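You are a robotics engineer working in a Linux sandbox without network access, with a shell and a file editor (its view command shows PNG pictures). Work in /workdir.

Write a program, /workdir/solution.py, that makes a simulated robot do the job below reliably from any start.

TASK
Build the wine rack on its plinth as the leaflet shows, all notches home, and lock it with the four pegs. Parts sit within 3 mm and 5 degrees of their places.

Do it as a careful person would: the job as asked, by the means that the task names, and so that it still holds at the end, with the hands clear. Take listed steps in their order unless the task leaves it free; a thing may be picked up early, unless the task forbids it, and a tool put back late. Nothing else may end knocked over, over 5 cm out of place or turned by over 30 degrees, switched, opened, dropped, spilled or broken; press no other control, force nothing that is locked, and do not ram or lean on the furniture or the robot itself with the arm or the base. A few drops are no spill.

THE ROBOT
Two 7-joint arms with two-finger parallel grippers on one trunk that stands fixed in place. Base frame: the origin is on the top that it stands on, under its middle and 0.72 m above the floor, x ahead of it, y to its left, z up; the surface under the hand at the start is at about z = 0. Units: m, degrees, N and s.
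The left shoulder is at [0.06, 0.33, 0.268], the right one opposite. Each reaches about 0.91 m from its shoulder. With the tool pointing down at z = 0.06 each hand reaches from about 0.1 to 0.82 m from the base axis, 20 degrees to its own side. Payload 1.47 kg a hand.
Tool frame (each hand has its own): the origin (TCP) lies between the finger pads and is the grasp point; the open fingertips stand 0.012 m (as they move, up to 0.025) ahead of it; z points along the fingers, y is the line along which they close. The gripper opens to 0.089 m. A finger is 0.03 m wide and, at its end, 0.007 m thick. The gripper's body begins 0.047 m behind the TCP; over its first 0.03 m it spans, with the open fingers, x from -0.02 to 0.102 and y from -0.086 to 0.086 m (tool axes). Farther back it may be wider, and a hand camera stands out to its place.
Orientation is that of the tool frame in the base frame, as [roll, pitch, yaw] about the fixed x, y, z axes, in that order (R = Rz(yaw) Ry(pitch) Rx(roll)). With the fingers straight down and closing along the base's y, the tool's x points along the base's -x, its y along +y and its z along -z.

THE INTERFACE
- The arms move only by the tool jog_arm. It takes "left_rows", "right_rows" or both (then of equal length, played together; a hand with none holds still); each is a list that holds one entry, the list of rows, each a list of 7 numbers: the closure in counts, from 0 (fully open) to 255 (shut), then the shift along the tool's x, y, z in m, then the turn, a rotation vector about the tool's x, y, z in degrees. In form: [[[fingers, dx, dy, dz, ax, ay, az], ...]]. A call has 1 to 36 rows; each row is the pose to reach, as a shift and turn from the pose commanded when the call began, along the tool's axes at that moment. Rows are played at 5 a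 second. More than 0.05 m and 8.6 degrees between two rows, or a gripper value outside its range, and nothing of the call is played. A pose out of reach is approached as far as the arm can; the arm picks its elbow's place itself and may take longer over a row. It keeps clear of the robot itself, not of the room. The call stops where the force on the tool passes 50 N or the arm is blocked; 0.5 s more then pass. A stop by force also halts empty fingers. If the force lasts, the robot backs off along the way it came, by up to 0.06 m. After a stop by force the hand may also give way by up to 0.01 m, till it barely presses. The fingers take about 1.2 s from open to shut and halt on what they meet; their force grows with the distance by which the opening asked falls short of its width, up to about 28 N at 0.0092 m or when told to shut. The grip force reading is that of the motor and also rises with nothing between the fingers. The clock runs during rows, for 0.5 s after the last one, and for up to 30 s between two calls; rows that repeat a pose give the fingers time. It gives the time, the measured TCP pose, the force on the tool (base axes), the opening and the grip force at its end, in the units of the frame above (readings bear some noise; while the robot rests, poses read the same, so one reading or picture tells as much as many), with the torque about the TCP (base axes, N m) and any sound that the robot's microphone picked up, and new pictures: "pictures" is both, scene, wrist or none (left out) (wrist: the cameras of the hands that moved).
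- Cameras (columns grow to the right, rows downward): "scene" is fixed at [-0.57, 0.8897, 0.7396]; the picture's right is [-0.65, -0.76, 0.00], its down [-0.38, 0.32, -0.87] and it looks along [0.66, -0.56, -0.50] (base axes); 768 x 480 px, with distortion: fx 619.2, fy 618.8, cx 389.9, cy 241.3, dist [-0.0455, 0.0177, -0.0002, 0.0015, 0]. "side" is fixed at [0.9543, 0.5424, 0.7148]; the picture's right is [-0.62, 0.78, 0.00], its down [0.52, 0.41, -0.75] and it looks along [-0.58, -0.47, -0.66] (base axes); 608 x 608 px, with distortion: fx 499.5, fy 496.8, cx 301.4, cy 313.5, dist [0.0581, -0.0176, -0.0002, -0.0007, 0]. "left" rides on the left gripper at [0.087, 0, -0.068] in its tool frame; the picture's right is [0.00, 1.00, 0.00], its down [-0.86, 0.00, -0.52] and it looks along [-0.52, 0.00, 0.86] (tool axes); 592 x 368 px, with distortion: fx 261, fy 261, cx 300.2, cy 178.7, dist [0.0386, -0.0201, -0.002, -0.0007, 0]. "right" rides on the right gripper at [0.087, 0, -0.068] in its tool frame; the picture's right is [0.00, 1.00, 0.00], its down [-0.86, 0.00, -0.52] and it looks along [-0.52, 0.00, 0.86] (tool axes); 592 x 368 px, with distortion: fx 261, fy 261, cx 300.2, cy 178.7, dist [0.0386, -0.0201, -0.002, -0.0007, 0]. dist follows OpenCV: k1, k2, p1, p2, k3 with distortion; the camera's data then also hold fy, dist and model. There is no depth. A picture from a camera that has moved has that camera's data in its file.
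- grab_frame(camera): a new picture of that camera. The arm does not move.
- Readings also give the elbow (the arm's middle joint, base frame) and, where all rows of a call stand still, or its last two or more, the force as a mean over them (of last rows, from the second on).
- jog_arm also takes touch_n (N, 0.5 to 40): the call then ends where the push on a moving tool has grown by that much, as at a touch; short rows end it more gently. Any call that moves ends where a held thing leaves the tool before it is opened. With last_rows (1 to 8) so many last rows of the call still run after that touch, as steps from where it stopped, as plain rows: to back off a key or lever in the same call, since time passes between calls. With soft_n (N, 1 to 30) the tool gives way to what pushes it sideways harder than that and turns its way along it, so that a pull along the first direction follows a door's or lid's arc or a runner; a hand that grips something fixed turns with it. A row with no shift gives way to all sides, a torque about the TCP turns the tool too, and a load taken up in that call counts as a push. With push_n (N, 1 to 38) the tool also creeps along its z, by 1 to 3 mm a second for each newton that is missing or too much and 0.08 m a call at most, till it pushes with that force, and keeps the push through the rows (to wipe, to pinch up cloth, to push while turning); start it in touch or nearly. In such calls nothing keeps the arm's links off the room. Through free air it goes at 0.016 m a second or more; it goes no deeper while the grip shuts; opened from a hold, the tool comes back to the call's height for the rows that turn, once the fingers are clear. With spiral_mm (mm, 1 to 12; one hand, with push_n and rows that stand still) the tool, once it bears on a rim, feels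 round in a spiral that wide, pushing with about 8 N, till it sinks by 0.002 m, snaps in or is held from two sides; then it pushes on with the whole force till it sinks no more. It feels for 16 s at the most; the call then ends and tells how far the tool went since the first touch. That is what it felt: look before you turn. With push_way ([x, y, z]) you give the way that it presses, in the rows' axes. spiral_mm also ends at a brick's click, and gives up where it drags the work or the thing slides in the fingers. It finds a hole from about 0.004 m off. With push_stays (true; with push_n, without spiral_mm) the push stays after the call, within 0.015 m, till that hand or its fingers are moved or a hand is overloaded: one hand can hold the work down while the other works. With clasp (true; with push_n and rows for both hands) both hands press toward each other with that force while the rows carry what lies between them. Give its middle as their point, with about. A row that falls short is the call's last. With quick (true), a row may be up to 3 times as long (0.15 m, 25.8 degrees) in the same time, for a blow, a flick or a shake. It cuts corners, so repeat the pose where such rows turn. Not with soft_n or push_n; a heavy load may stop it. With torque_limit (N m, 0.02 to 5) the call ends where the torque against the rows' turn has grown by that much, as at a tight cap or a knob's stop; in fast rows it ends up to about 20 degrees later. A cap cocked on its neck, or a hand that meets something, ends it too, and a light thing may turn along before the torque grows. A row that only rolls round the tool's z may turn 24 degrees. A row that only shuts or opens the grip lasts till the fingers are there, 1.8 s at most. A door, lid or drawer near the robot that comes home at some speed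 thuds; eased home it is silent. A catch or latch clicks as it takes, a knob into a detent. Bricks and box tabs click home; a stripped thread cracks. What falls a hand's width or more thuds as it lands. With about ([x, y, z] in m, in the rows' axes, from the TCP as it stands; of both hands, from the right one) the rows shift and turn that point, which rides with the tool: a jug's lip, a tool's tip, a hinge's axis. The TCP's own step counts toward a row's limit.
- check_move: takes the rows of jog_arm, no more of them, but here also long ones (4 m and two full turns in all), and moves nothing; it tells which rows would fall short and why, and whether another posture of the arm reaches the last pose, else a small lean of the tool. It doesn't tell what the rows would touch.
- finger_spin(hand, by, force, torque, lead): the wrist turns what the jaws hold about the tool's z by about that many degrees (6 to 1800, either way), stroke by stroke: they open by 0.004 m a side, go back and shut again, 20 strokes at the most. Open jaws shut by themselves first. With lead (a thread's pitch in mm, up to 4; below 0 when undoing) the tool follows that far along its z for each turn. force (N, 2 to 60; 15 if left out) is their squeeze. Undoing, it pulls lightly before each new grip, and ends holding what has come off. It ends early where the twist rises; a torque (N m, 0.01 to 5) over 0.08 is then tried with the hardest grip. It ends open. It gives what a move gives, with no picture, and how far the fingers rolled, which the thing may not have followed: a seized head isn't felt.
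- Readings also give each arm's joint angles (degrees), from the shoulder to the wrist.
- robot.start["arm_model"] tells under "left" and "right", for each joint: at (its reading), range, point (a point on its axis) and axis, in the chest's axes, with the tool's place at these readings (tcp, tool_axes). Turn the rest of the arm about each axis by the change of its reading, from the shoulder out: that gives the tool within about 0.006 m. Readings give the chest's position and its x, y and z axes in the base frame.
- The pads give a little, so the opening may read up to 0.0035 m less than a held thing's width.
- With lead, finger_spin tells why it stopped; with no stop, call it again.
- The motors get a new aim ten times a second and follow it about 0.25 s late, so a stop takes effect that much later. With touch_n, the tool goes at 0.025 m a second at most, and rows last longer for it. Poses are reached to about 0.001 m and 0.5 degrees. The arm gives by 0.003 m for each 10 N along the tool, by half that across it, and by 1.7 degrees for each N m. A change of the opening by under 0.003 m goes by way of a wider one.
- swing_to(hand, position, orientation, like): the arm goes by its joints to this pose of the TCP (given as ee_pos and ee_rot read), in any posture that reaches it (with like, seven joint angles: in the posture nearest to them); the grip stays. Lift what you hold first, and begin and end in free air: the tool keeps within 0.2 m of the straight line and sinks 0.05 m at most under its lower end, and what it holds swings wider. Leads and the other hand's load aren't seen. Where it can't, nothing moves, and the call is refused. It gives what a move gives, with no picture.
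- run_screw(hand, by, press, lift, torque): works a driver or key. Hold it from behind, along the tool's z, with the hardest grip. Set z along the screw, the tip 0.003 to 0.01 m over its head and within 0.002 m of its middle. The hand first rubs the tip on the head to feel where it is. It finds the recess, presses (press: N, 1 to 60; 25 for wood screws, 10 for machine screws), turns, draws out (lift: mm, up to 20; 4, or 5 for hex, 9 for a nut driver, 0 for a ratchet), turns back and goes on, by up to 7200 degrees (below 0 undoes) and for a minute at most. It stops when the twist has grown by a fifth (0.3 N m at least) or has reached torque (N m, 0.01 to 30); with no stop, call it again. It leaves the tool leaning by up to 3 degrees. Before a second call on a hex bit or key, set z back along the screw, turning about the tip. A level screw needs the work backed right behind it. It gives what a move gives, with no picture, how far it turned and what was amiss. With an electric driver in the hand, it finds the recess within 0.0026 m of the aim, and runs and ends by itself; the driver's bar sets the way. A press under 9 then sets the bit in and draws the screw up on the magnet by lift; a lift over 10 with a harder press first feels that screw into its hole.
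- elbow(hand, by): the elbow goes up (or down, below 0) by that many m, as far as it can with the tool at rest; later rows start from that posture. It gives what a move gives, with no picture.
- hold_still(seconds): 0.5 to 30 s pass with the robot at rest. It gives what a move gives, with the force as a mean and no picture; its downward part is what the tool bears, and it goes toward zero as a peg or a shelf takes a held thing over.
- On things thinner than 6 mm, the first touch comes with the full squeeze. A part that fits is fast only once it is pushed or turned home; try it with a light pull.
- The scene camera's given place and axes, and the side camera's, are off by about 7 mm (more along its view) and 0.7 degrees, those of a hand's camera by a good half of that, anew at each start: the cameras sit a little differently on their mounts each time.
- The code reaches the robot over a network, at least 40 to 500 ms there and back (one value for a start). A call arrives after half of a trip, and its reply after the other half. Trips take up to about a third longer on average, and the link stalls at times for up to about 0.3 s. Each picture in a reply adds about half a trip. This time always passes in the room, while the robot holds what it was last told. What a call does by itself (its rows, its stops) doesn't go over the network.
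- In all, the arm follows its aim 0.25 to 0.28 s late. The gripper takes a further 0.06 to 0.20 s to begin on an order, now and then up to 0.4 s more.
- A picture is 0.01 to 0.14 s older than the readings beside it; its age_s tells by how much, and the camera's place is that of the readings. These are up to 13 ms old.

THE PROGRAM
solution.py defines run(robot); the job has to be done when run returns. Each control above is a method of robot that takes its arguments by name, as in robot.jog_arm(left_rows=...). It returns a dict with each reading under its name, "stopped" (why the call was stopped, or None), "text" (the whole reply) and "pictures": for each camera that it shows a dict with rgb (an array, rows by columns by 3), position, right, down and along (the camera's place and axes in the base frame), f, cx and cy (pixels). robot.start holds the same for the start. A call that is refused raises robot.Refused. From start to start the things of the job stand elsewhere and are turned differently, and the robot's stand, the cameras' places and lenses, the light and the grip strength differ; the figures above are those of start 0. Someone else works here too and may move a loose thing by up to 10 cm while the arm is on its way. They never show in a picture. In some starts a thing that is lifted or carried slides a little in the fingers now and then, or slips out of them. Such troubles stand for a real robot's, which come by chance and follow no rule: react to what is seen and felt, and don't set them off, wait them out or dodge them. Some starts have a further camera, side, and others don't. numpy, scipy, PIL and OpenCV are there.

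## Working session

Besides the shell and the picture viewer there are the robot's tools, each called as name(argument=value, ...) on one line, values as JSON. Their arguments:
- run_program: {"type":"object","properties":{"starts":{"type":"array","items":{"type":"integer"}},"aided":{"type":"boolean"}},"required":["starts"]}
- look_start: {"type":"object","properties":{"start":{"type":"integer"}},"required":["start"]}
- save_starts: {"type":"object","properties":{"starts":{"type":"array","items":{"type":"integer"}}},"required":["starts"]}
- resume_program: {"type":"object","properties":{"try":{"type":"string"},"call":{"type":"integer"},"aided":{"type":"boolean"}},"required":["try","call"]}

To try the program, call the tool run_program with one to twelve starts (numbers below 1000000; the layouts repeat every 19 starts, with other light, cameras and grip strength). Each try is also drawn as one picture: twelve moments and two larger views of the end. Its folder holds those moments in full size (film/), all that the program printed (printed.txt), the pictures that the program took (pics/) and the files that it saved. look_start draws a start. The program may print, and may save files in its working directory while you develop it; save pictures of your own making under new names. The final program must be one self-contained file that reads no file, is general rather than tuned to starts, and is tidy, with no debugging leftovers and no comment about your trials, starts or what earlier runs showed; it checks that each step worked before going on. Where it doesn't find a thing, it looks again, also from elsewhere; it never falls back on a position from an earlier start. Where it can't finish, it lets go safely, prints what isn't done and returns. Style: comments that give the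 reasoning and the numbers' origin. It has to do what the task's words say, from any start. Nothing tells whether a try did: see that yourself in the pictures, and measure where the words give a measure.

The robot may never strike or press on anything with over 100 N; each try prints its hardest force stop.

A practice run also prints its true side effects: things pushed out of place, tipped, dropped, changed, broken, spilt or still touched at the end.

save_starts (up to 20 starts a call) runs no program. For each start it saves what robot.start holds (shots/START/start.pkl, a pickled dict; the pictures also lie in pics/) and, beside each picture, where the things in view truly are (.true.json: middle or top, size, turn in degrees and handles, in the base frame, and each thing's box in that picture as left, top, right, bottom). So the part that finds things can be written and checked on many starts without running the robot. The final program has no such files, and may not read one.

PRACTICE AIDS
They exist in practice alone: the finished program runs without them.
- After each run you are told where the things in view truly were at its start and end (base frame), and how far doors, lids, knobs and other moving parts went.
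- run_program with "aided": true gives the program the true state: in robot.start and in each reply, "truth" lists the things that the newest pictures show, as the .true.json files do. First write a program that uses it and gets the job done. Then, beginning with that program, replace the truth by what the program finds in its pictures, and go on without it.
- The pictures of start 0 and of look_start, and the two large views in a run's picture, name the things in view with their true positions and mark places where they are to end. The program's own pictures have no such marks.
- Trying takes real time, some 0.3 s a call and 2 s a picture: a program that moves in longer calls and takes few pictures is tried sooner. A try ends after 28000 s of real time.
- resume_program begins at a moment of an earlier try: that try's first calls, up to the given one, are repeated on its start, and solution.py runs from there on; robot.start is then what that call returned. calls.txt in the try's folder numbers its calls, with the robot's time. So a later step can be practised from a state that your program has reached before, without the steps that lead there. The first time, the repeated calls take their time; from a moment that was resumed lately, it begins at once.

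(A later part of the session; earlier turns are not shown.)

View /workdir/v/labels_044_a.png

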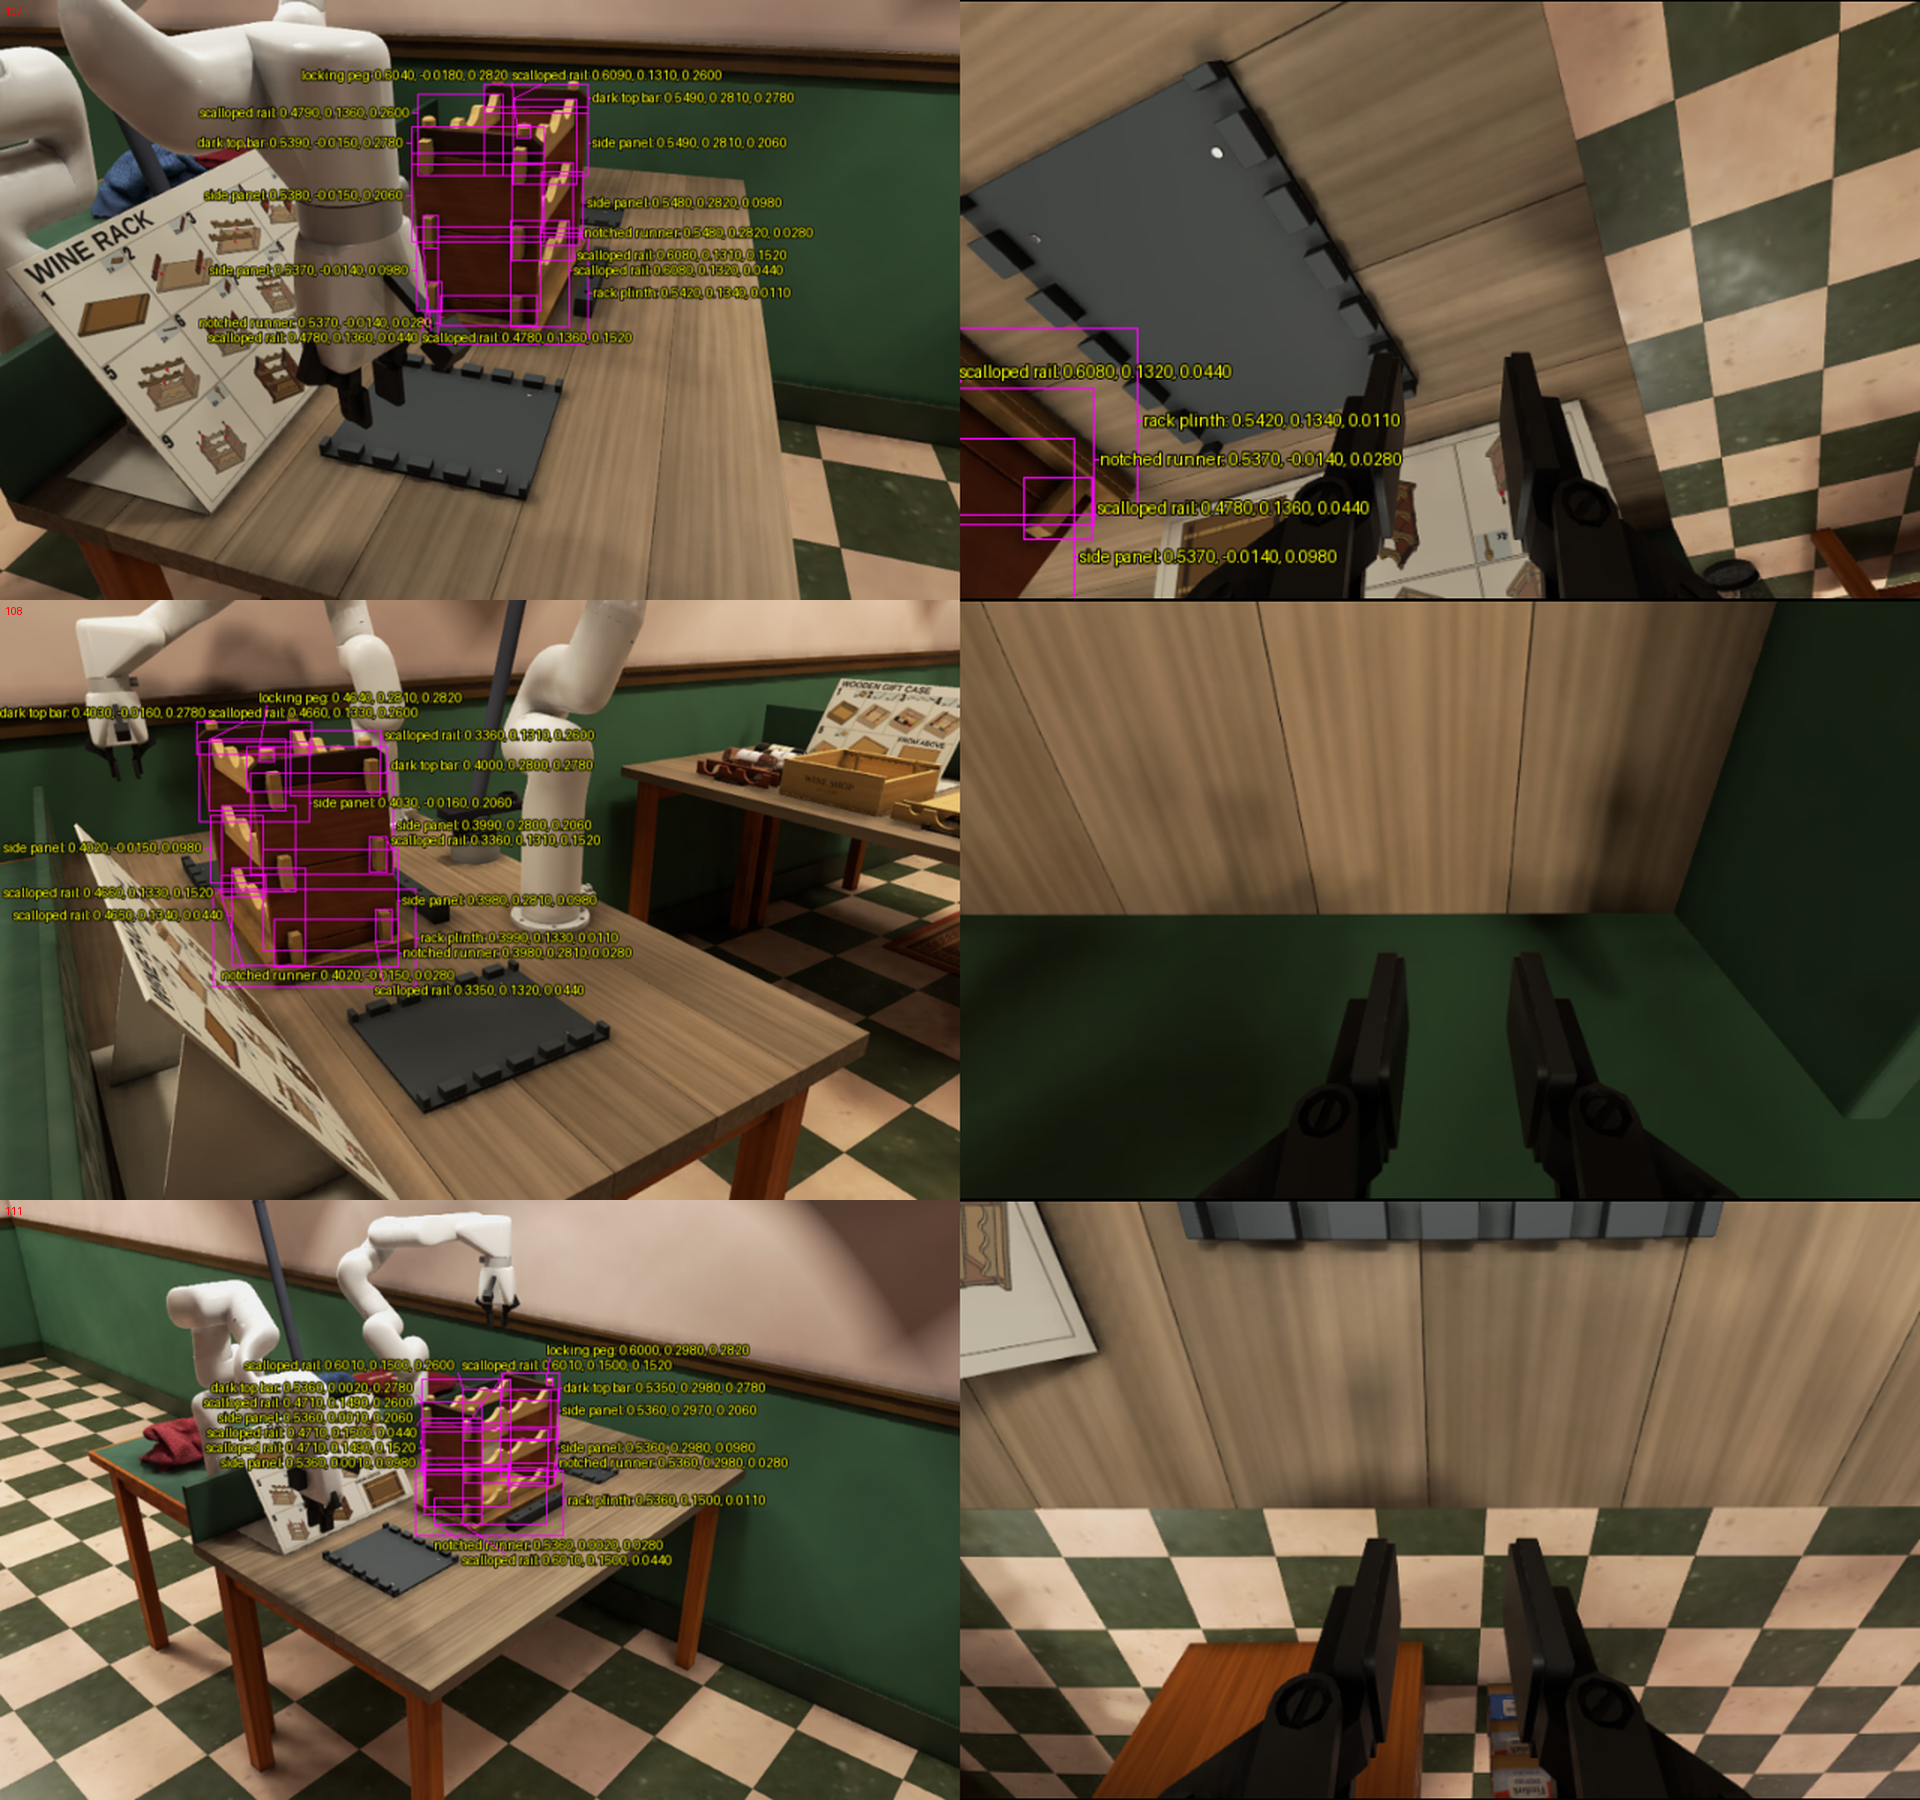

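View /workdir/v/labels_044_b.png

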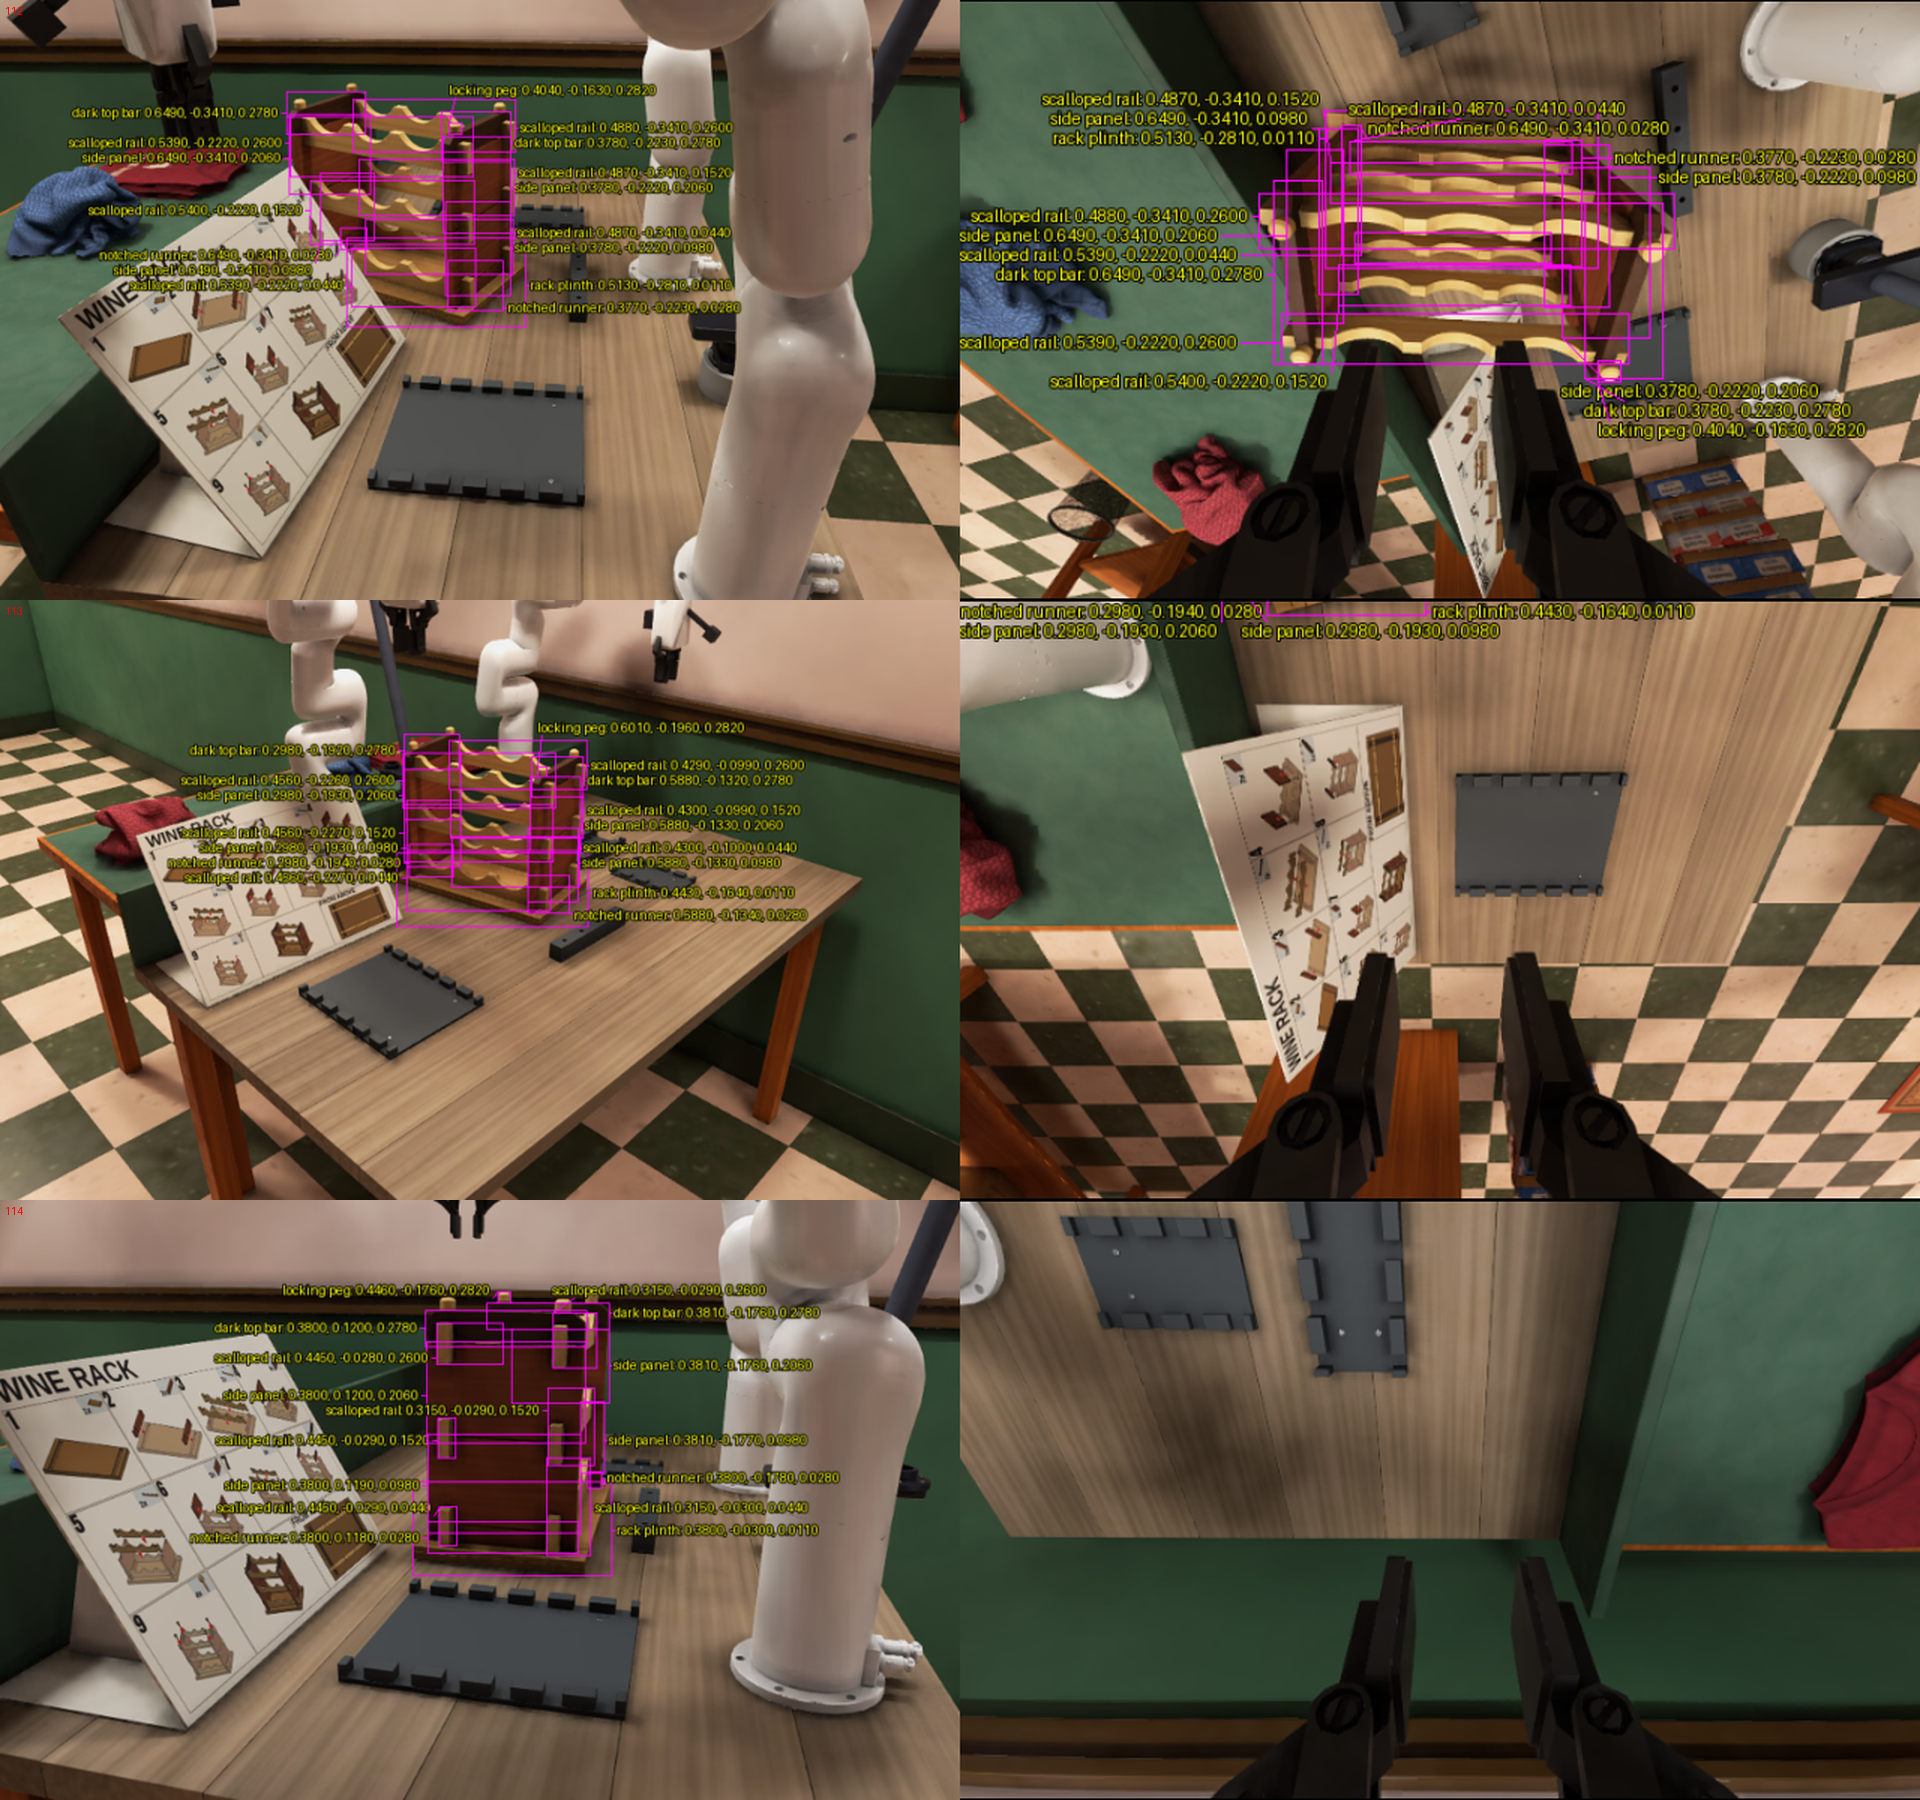

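View /workdir/v/labels_044_c.png

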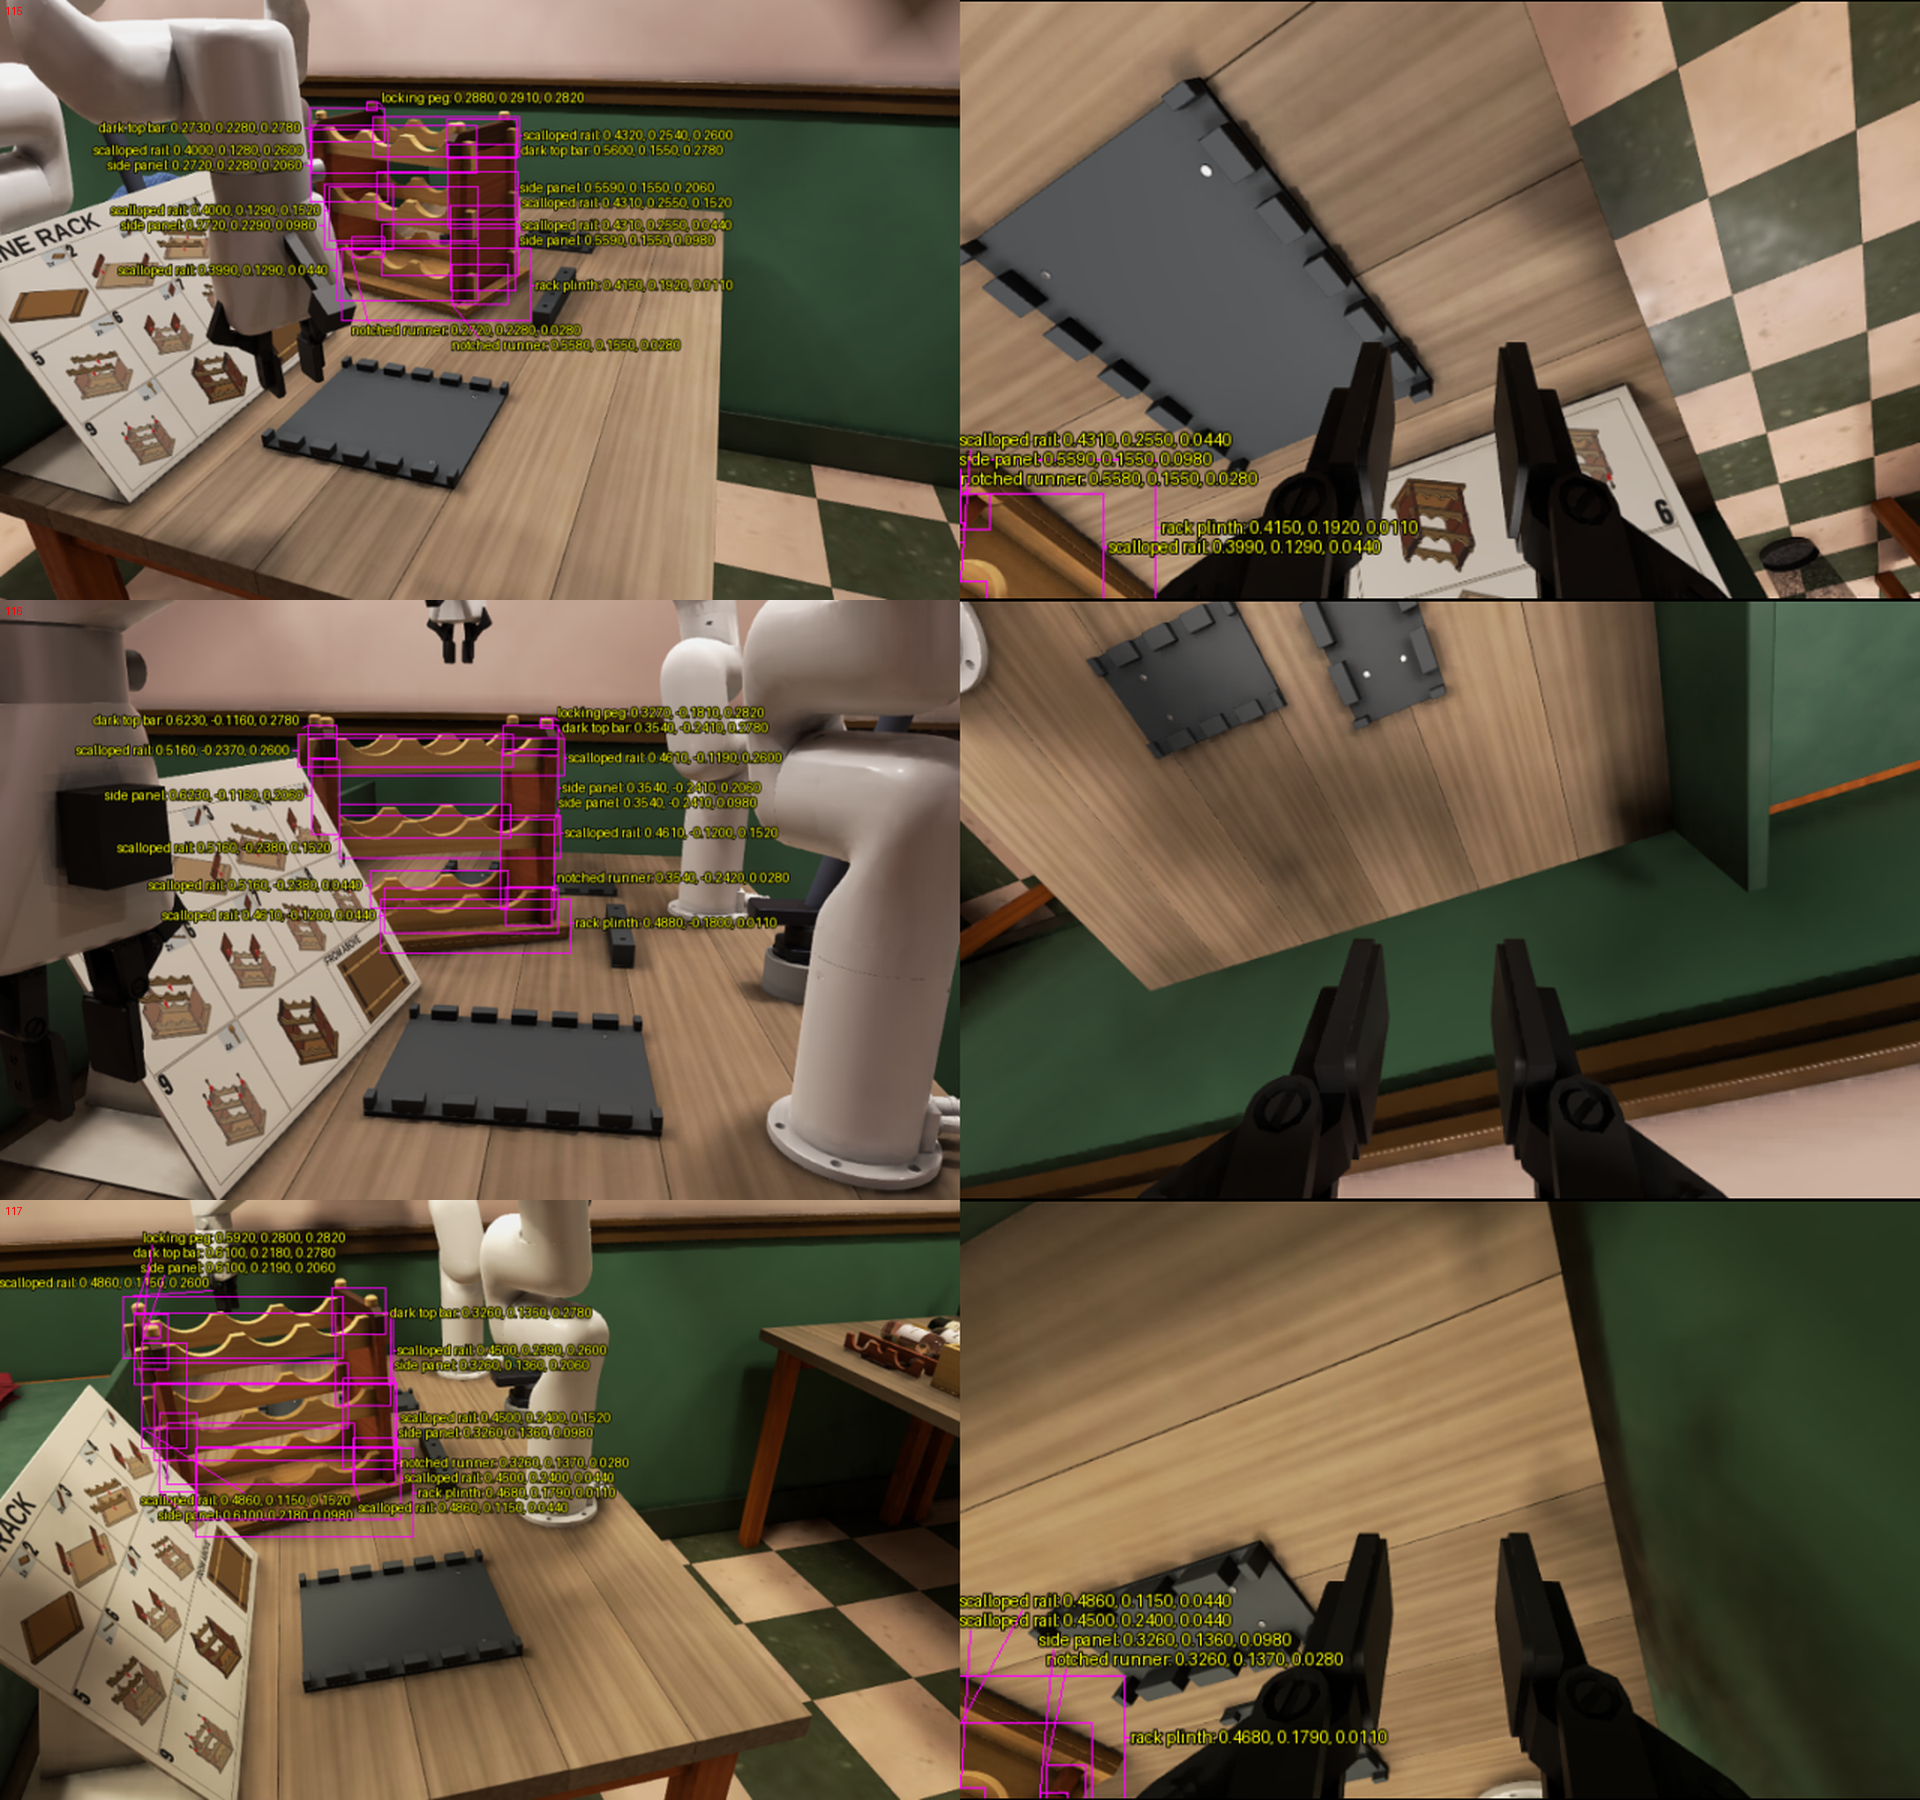

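```bash
cd /workdir && cat > dev/offsets.py <<'E'
"""Offsets of the parts from their places on the plinth, from true end positions (mm, rounded to 1)."""
import numpy as np
def report(name, plinth, layers):
    # the plinth's yaw is taken from the runners and lowest rails, which its grooves hold within 0.5 mm
    p=np.array(plinth,float); L=[None if l is None else np.array(l,float).reshape(2,2) for l in layers]
    first=next(l for l in L[0::2] if l is not None)
    u=first[1]-first[0]; u/=np.linalg.norm(u); v=np.array([-u[1],u[0]])
    out=[]; worst=0
    for k,l in enumerate(L):
        if l is None: out.append('     --    '); continue
        q=np.c_[(l-p)@u,(l-p)@v]
        nominal=np.c_[np.zeros(2),65*np.sign(q[:,1])] if k%2 else np.c_[148*np.sign(q[:,0]),np.zeros(2)]
        d=q-nominal; worst=max(worst,np.linalg.norm(d,axis=1).max())
        out.append('(%+.1f,%+.1f)'%tuple(d.mean(0)))
    print(name,' '.join(out),'top %.1f worst part %.1f'%(np.linalg.norm(d.mean(0)),worst))
if __name__=='__main__':
  D={107:((542,134),[(537,-14,548,282),(478,136,608,132),(537,-14,548,282),(478,136,608,131),(538,-15,549,281),(479,136,609,131),(539,-15,549,281)]),
  108:((399,133),[(402,-15,398,281),(465,134,335,132),(402,-15,398,281),(466,133,336,131),(403,-16,399,280),(466,133,336,131),(403,-16,400,280)]),
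  109:((404,146),[(270,84,538,208),(377,205,431,87),(270,84,538,209),(377,205,432,87),(270,84,538,208),(377,205,432,87),(270,84,539,208)]),
  110:((508,-204),[(360,-200,656,-206),(510,-138,507,-268),(361,-200,657,-205),(510,-137,507,-267),(360,-199,656,-204),(509,-137,507,-267),(360,-200,656,-204)]),
  111:((536,150),[(536,2,536,298),(471,150,601,150),(536,1,536,298),(471,149,601,150),(536,1,536,297),(471,149,601,150),(536,2,535,298)]),
  112:((513,-281),[(377,-223,649,-341),(539,-222,487,-341),(378,-222,649,-341),(540,-222,487,-341),(378,-222,649,-341),(539,-222,488,-341),(378,-223,649,-341)]),
  113:((443,-164),[(298,-194,588,-134),(456,-227,430,-100),(298,-193,588,-133),(456,-227,430,-99),(298,-193,588,-133),(456,-226,429,-99),(298,-192,588,-132)]),
  114:((380,-30),[(380,-178,380,118),(445,-29,315,-30),(381,-177,380,119),(445,-29,315,-29),(381,-176,380,120),(445,-28,315,-29),(381,-176,380,120)]),
  115:((415,192),[(272,228,558,155),(399,129,431,255),(272,229,559,155),(400,129,431,255),(272,228,559,155),(400,128,432,254),(273,228,560,155)]),
  116:((488,-180),[None,(516,-238,461,-120),None,(516,-238,461,-120),(354,-241,623,-116),(516,-237,461,-119),(354,-241,623,-116)]),
  117:((468,179),[None,(486,115,450,240),(326,136,610,218),(486,115,450,240),(326,136,610,219),(486,115,450,239),(326,135,610,218)]),
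  118:((464,-48),[(334,22,595,-117),(434,-105,495,10),(334,22,595,-116),(434,-105,495,10),(334,22,595,-116),(434,-105,495,10),(335,22,596,-117)])}
  for s,(p,l) in D.items(): report(s,p,l)
E
python3 dev/offsets.py; nproc; free -g | head -2; ls runs/038_start95 runs/038_start95/cp | head -40; ls -d runs/038*; du -sh runs
```

```text
107 (+0.0,-0.5) (+0.0,-1.0) (+0.0,-0.5) (-0.5,-1.0) (-0.9,-1.5) (-0.4,-2.0) (-0.9,-2.0) top 2.2 worst part 2.7
108 (-0.0,-1.0) (-0.0,-1.0) (-0.0,-1.0) (-1.0,-2.0) (-1.0,-2.0) (-1.0,-2.0) (-1.0,-2.5) top 2.7 worst part 3.2
109 (+0.0,+0.0) (+0.0,+0.0) (+0.2,+0.5) (+0.5,-0.2) (+0.0,+0.0) (+0.5,-0.2) (+0.5,-0.2) top 0.5 worst part 0.9
110 (-0.0,+1.0) (+0.5,+1.0) (+1.0,+1.5) (+0.5,+2.0) (-0.1,+2.5) (-0.0,+2.0) (-0.0,+2.0) top 2.0 worst part 3.0
111 (+0.0,+0.0) (+0.0,+0.0) (-0.5,+0.0) (-0.5,+0.0) (-1.0,+0.0) (-0.5,+0.0) (+0.0,+0.5) top 0.5 worst part 1.0
112 (+0.4,-0.9) (+0.2,-0.5) (+0.7,-0.3) (+0.7,-0.3) (+0.7,-0.3) (+0.7,-0.3) (+0.9,-0.7) top 1.1 worst part 1.3
113 (+0.0,+0.0) (+0.1,+0.5) (+0.2,+1.0) (+0.2,+1.0) (+0.2,+1.0) (-0.2,+1.6) (+0.4,+2.0) top 2.0 worst part 2.0
114 (+0.0,+0.0) (+0.5,+0.0) (+1.0,-0.5) (+1.0,+0.0) (+2.0,-0.5) (+1.5,+0.0) (+2.0,-0.5) top 2.1 worst part 2.2
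115 (+0.1,-0.5) (+0.0,+0.0) (+0.5,+0.1) (+0.5,+0.1) (+0.6,-0.4) (+1.2,-0.7) (+1.6,-0.1) top 1.6 worst part 1.6
116      --     (+0.9,+0.7)      --     (+0.9,+0.7) (+1.1,+1.1) (+1.3,+1.6) (+1.1,+1.1) top 1.6 worst part 2.1
117      --     (-0.4,-1.4) (-0.6,-1.9) (-0.4,-1.4) (-0.4,-1.4) (-0.6,-1.9) (-0.7,-2.4) top 2.5 worst part 3.0
118 (+0.2,+0.7) (+0.2,+0.7) (-0.0,+1.1) (+0.2,+0.7) (-0.0,+1.1) (+0.2,+0.7) (+1.1,+1.1) top 1.6 worst part 1.7
2
               total        used        free      shared  buff/cache   available
Mem:               3           0           2           0           1           3
runs/038_start95:
calls.txt
cp
film.png
log.txt
printed.txt
solution.py
start.pkl
views

runs/038_start95/cp:
082.pkl
094.pkl
109.pkl
121.pkl
137.pkl
150.pkl
168.pkl
183.pkl
199.pkl
210.pkl
227.pkl
238.pkl
254.pkl
266.pkl
283.pkl
294.pkl
314.pkl
328.pkl
342.pkl
352.pkl
371.pkl
383.pkl
399.pkl
413.pkl
431.pkl
442.pkl
457.pkl
468.pkl
484.pkl
runs/038_start100
runs/038_start101
runs/038_start102
runs/038_start103
runs/038_start104
runs/038_start105
runs/038_start106
runs/038_start95
runs/038_start96
runs/038_start97
runs/038_start98
runs/038_start99
652M	runs
```

```bash
cd /workdir && cat dev/build.sh dev/x_common.py dev/x_build.py dev/x_multi.py dev/final.py; wc -l src/*
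```

```text
#!/bin/bash
# build.sh extra.py -> solution.py = src/*.py + extra ; dev/k.py = src only
cd /workdir; cat src/[0-8]*.py > dev/k.py; cat dev/k.py "$@" > solution.py

import pickle,time,os,traceback
def desc(T):
    e=Rotation.from_matrix(T[:3,:3]).as_euler('xyz',degrees=True); return '(%.1f %.1f %.1f | %.2f %.2f %.2f)'%(*T[:3,3]*1000,*e)
LOG=open('log.txt','w',buffering=1)
def fmt(x):
    if isinstance(x,np.ndarray): return desc(x) if x.shape==(4,4) else np.array2string(x,precision=4,suppress_small=True)
    if isinstance(x,(float,np.floating)): return '%.3f'%x
    if isinstance(x,(tuple,list)): return '['+' '.join(fmt(a) for a in x)+']'
    return str(x)
class Counted:
    def __init__(s,r,n=0):
        s.r=r; s.n=n; s.Refused=r.Refused; s.start=dict(r.start)
    def __getattr__(s,name):
        if name.startswith('__'): raise AttributeError(name)
        f=getattr(s.r,name)
        def call(**kw):
            s.n+=1; return f(**kw)
        return call
def note(self,*w): LOG.write('%6.1f #%d %s\n'%(self.last['clock'],self.robot.n,' '.join(fmt(x) for x in w)))
Watcher.note=note
Mover.force=lambda self,hand: np.array(self.last[hand+"_wrist_force"],float)
_trouble=Trouble.__init__
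def _tinit(self,*a): LOG.write('       TROUBLE %s\n'%a); _trouble(self,*a)
Trouble.__init__=_tinit
os.makedirs('views',exist_ok=True)
_look=Watcher.look
def look(self,hand):
    v=_look(self,hand); v.n=self.robot.n; v.hand=hand
    d={k:x for k,x in v.__dict__.items() if k not in('camera','smooth','_cells','free')}; d['free']=cv2.imencode('.png',v.free)[1]
    c=v.camera; d['cam']=(c.error,c.table,c.mount); d['bodies']=[(b.shape.name,b.pose) for b in self.bodies if b.shape.colour]
    d['last']={k:x for k,x in self.last.items() if k not in('pictures','text','arm_model')}
    d['held']={h:x and (self.bodies.index(x[0]),x[1]) for h,x in self.held.items()}
    pickle.dump(d,open('views/%03d.pkl'%v.n,'wb')); return v
Watcher.look=look
SHAPES={s.name:s for s in list(KIT)+[BENCH]}
class _P(pickle.Pickler):
    def __init__(s,f): super().__init__(f); s.objs=[]
    def persistent_id(s,o):
        if isinstance(o,Shape): return ('s',o.name)
        if isinstance(o,Place): return ('p',o.number)
        if isinstance(o,(Body,Camera)):
            if not any(o is x for x in s.objs): s.objs.append(o)
            return (type(o).__name__,[o is x for x in s.objs].index(True))
class _U(pickle.Unpickler):
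    def __init__(s,f): super().__init__(f); s.objs={}
    def persistent_load(s,p):
        if p[0]=='s': return SHAPES[p[1]]
        if p[0]=='p': return PLACES[p[1]]
        c=globals()[p[0]]; return s.objs.setdefault(p[1],c.__new__(c))
SKIP=('robot','arms','arm_balls','fixed','barred','views','last')
def checkpoint(w):
    os.makedirs('cp',exist_ok=True)
    d={k:x for k,x in w.__dict__.items() if k not in SKIP}; d['last']={k:x for k,x in w.last.items() if k not in('pictures','arm_model')}
    with open('cp/%03d.pkl'%w.robot.n,'wb') as f:
        p=_P(f); p.dump(d); i=0
        while i<len(p.objs): p.dump(p.objs[i].__dict__); i+=1
    w.note('== checkpoint',len(w.built),'cpu',round(time.process_time()))
def restore(w,path):
    with open(path,'rb') as f:
        u=_U(f); d=u.load(); i=0
        while i<len(u.objs): x=u.load(); u.objs[i].__dict__.update(x); i+=1
    w.__dict__.update(d); w.views=[]; w.rounds=d.get('rounds',1); return w
def begin(robot,resume):
    if resume:
        r=Counted(robot,resume[1]); r.start=dict(pickle.load(open('/workdir/runs/%s/start.pkl'%resume[0],'rb')))
    else: r=Counted(robot)
    pickle.dump({k:x for k,x in r.start.items() if k!='pictures'},open('start.pkl','wb'))
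    w=Builder(r)
    if resume: restore(w,'/workdir/runs/%s/cp/%03d.pkl'%tuple(resume))
    else: w.survey()
    return w
RESUME=None
_advance=Builder.advance
def advance(self):
    checkpoint(self); return _advance(self)
Builder.advance=advance
def run(robot):
    w=begin(robot,RESUME)
    try: w.build()
    except Trouble as e: print('GAVE UP',e)
    checkpoint(w); w.finish()
    print(len(w.built),w.last['clock'],round(time.process_time()))
RESUMES=[('028_start90',198),('028_start83',545),('028_start91',727)]
UNTIL={'028_start90':5,'028_start83':11,'028_start91':11}
def which(robot):
    best=None
    for r,n in RESUMES:
        w=Builder.__new__(Builder); restore(w,'/workdir/runs/%s/cp/%03d.pkl'%(r,n))
        d=sum(np.linalg.norm(np.subtract(w.last[h+'_ee_pos'],robot.start[h+'_ee_pos'])) for h in HANDS)
        if best is None or d<best[0]: best=d,(r,n)
    print(best); return best[1]
_advance=Builder.advance
class Done(Exception): pass
def advance(self):
    checkpoint(self)
    if len(self.built)>=self.until: raise Done()
    return _advance(self)
Builder.advance=advance
def run(robot):
    R=which(robot); w=begin(robot,R); w.until=UNTIL.get(R[0],99)
    try: w.build()
    except Trouble as e: print('GAVE UP',e)
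    except Done: return print('done so far')
    checkpoint(w); w.finish()
    print(len(w.built),w.last['clock'],round(time.process_time()))
# builds the clean solution.py from src (drops the notes)
import glob,re,ast
s=''.join(open(f).read() for f in sorted(glob.glob('/workdir/src/*.py')))
s=re.sub(r'    def note\(self, \*what\):\n        pass\n\n','',s)
s=re.sub(r'    def log\(self, tag.*\n.*\n\n','',s)
s=re.sub(r'(?m)^ *self\.(note|log)\(.*\n','',s)
t=ast.parse(s)
for f in ast.walk(t):
    if isinstance(f,ast.FunctionDef):
        st={n.id for n in ast.walk(f) if isinstance(n,ast.Name) and isinstance(n.ctx,ast.Store)}|{a.arg for a in f.args.args}
        ld={n.id for n in ast.walk(f) if isinstance(n,ast.Name) and isinstance(n.ctx,ast.Load)}
        if st-ld-{'_','self'}: print('unused in',f.name,st-ld-{'_','self'})
names=[n.name for n in ast.walk(t) if isinstance(n,(ast.FunctionDef,ast.ClassDef))]+[x.id for n in t.body if isinstance(n,ast.Assign) for x in ast.walk(n) if isinstance(x,ast.Name) and isinstance(x.ctx,ast.Store)]
for n in set(names):
    if len(re.findall(r'\b%s\b'%n,s))<2 and not n.startswith('__'): print('never used',n)
open('/workdir/solution.py','w').write(s); print(s.count('\n'),'lines; longest',max(map(len,s.split('\n'))))
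   105 src/10_math.py
    92 src/20_kin.py
   240 src/30_shapes.py
   428 src/40_motion.py
   342 src/50_sight.py
   210 src/55_find.py
   267 src/60_watch.py
   183 src/65_search.py
   404 src/70_plan.py
   290 src/80_work.py
   178 src/85_build.py
    11 src/90_run.py
  2750 total
```

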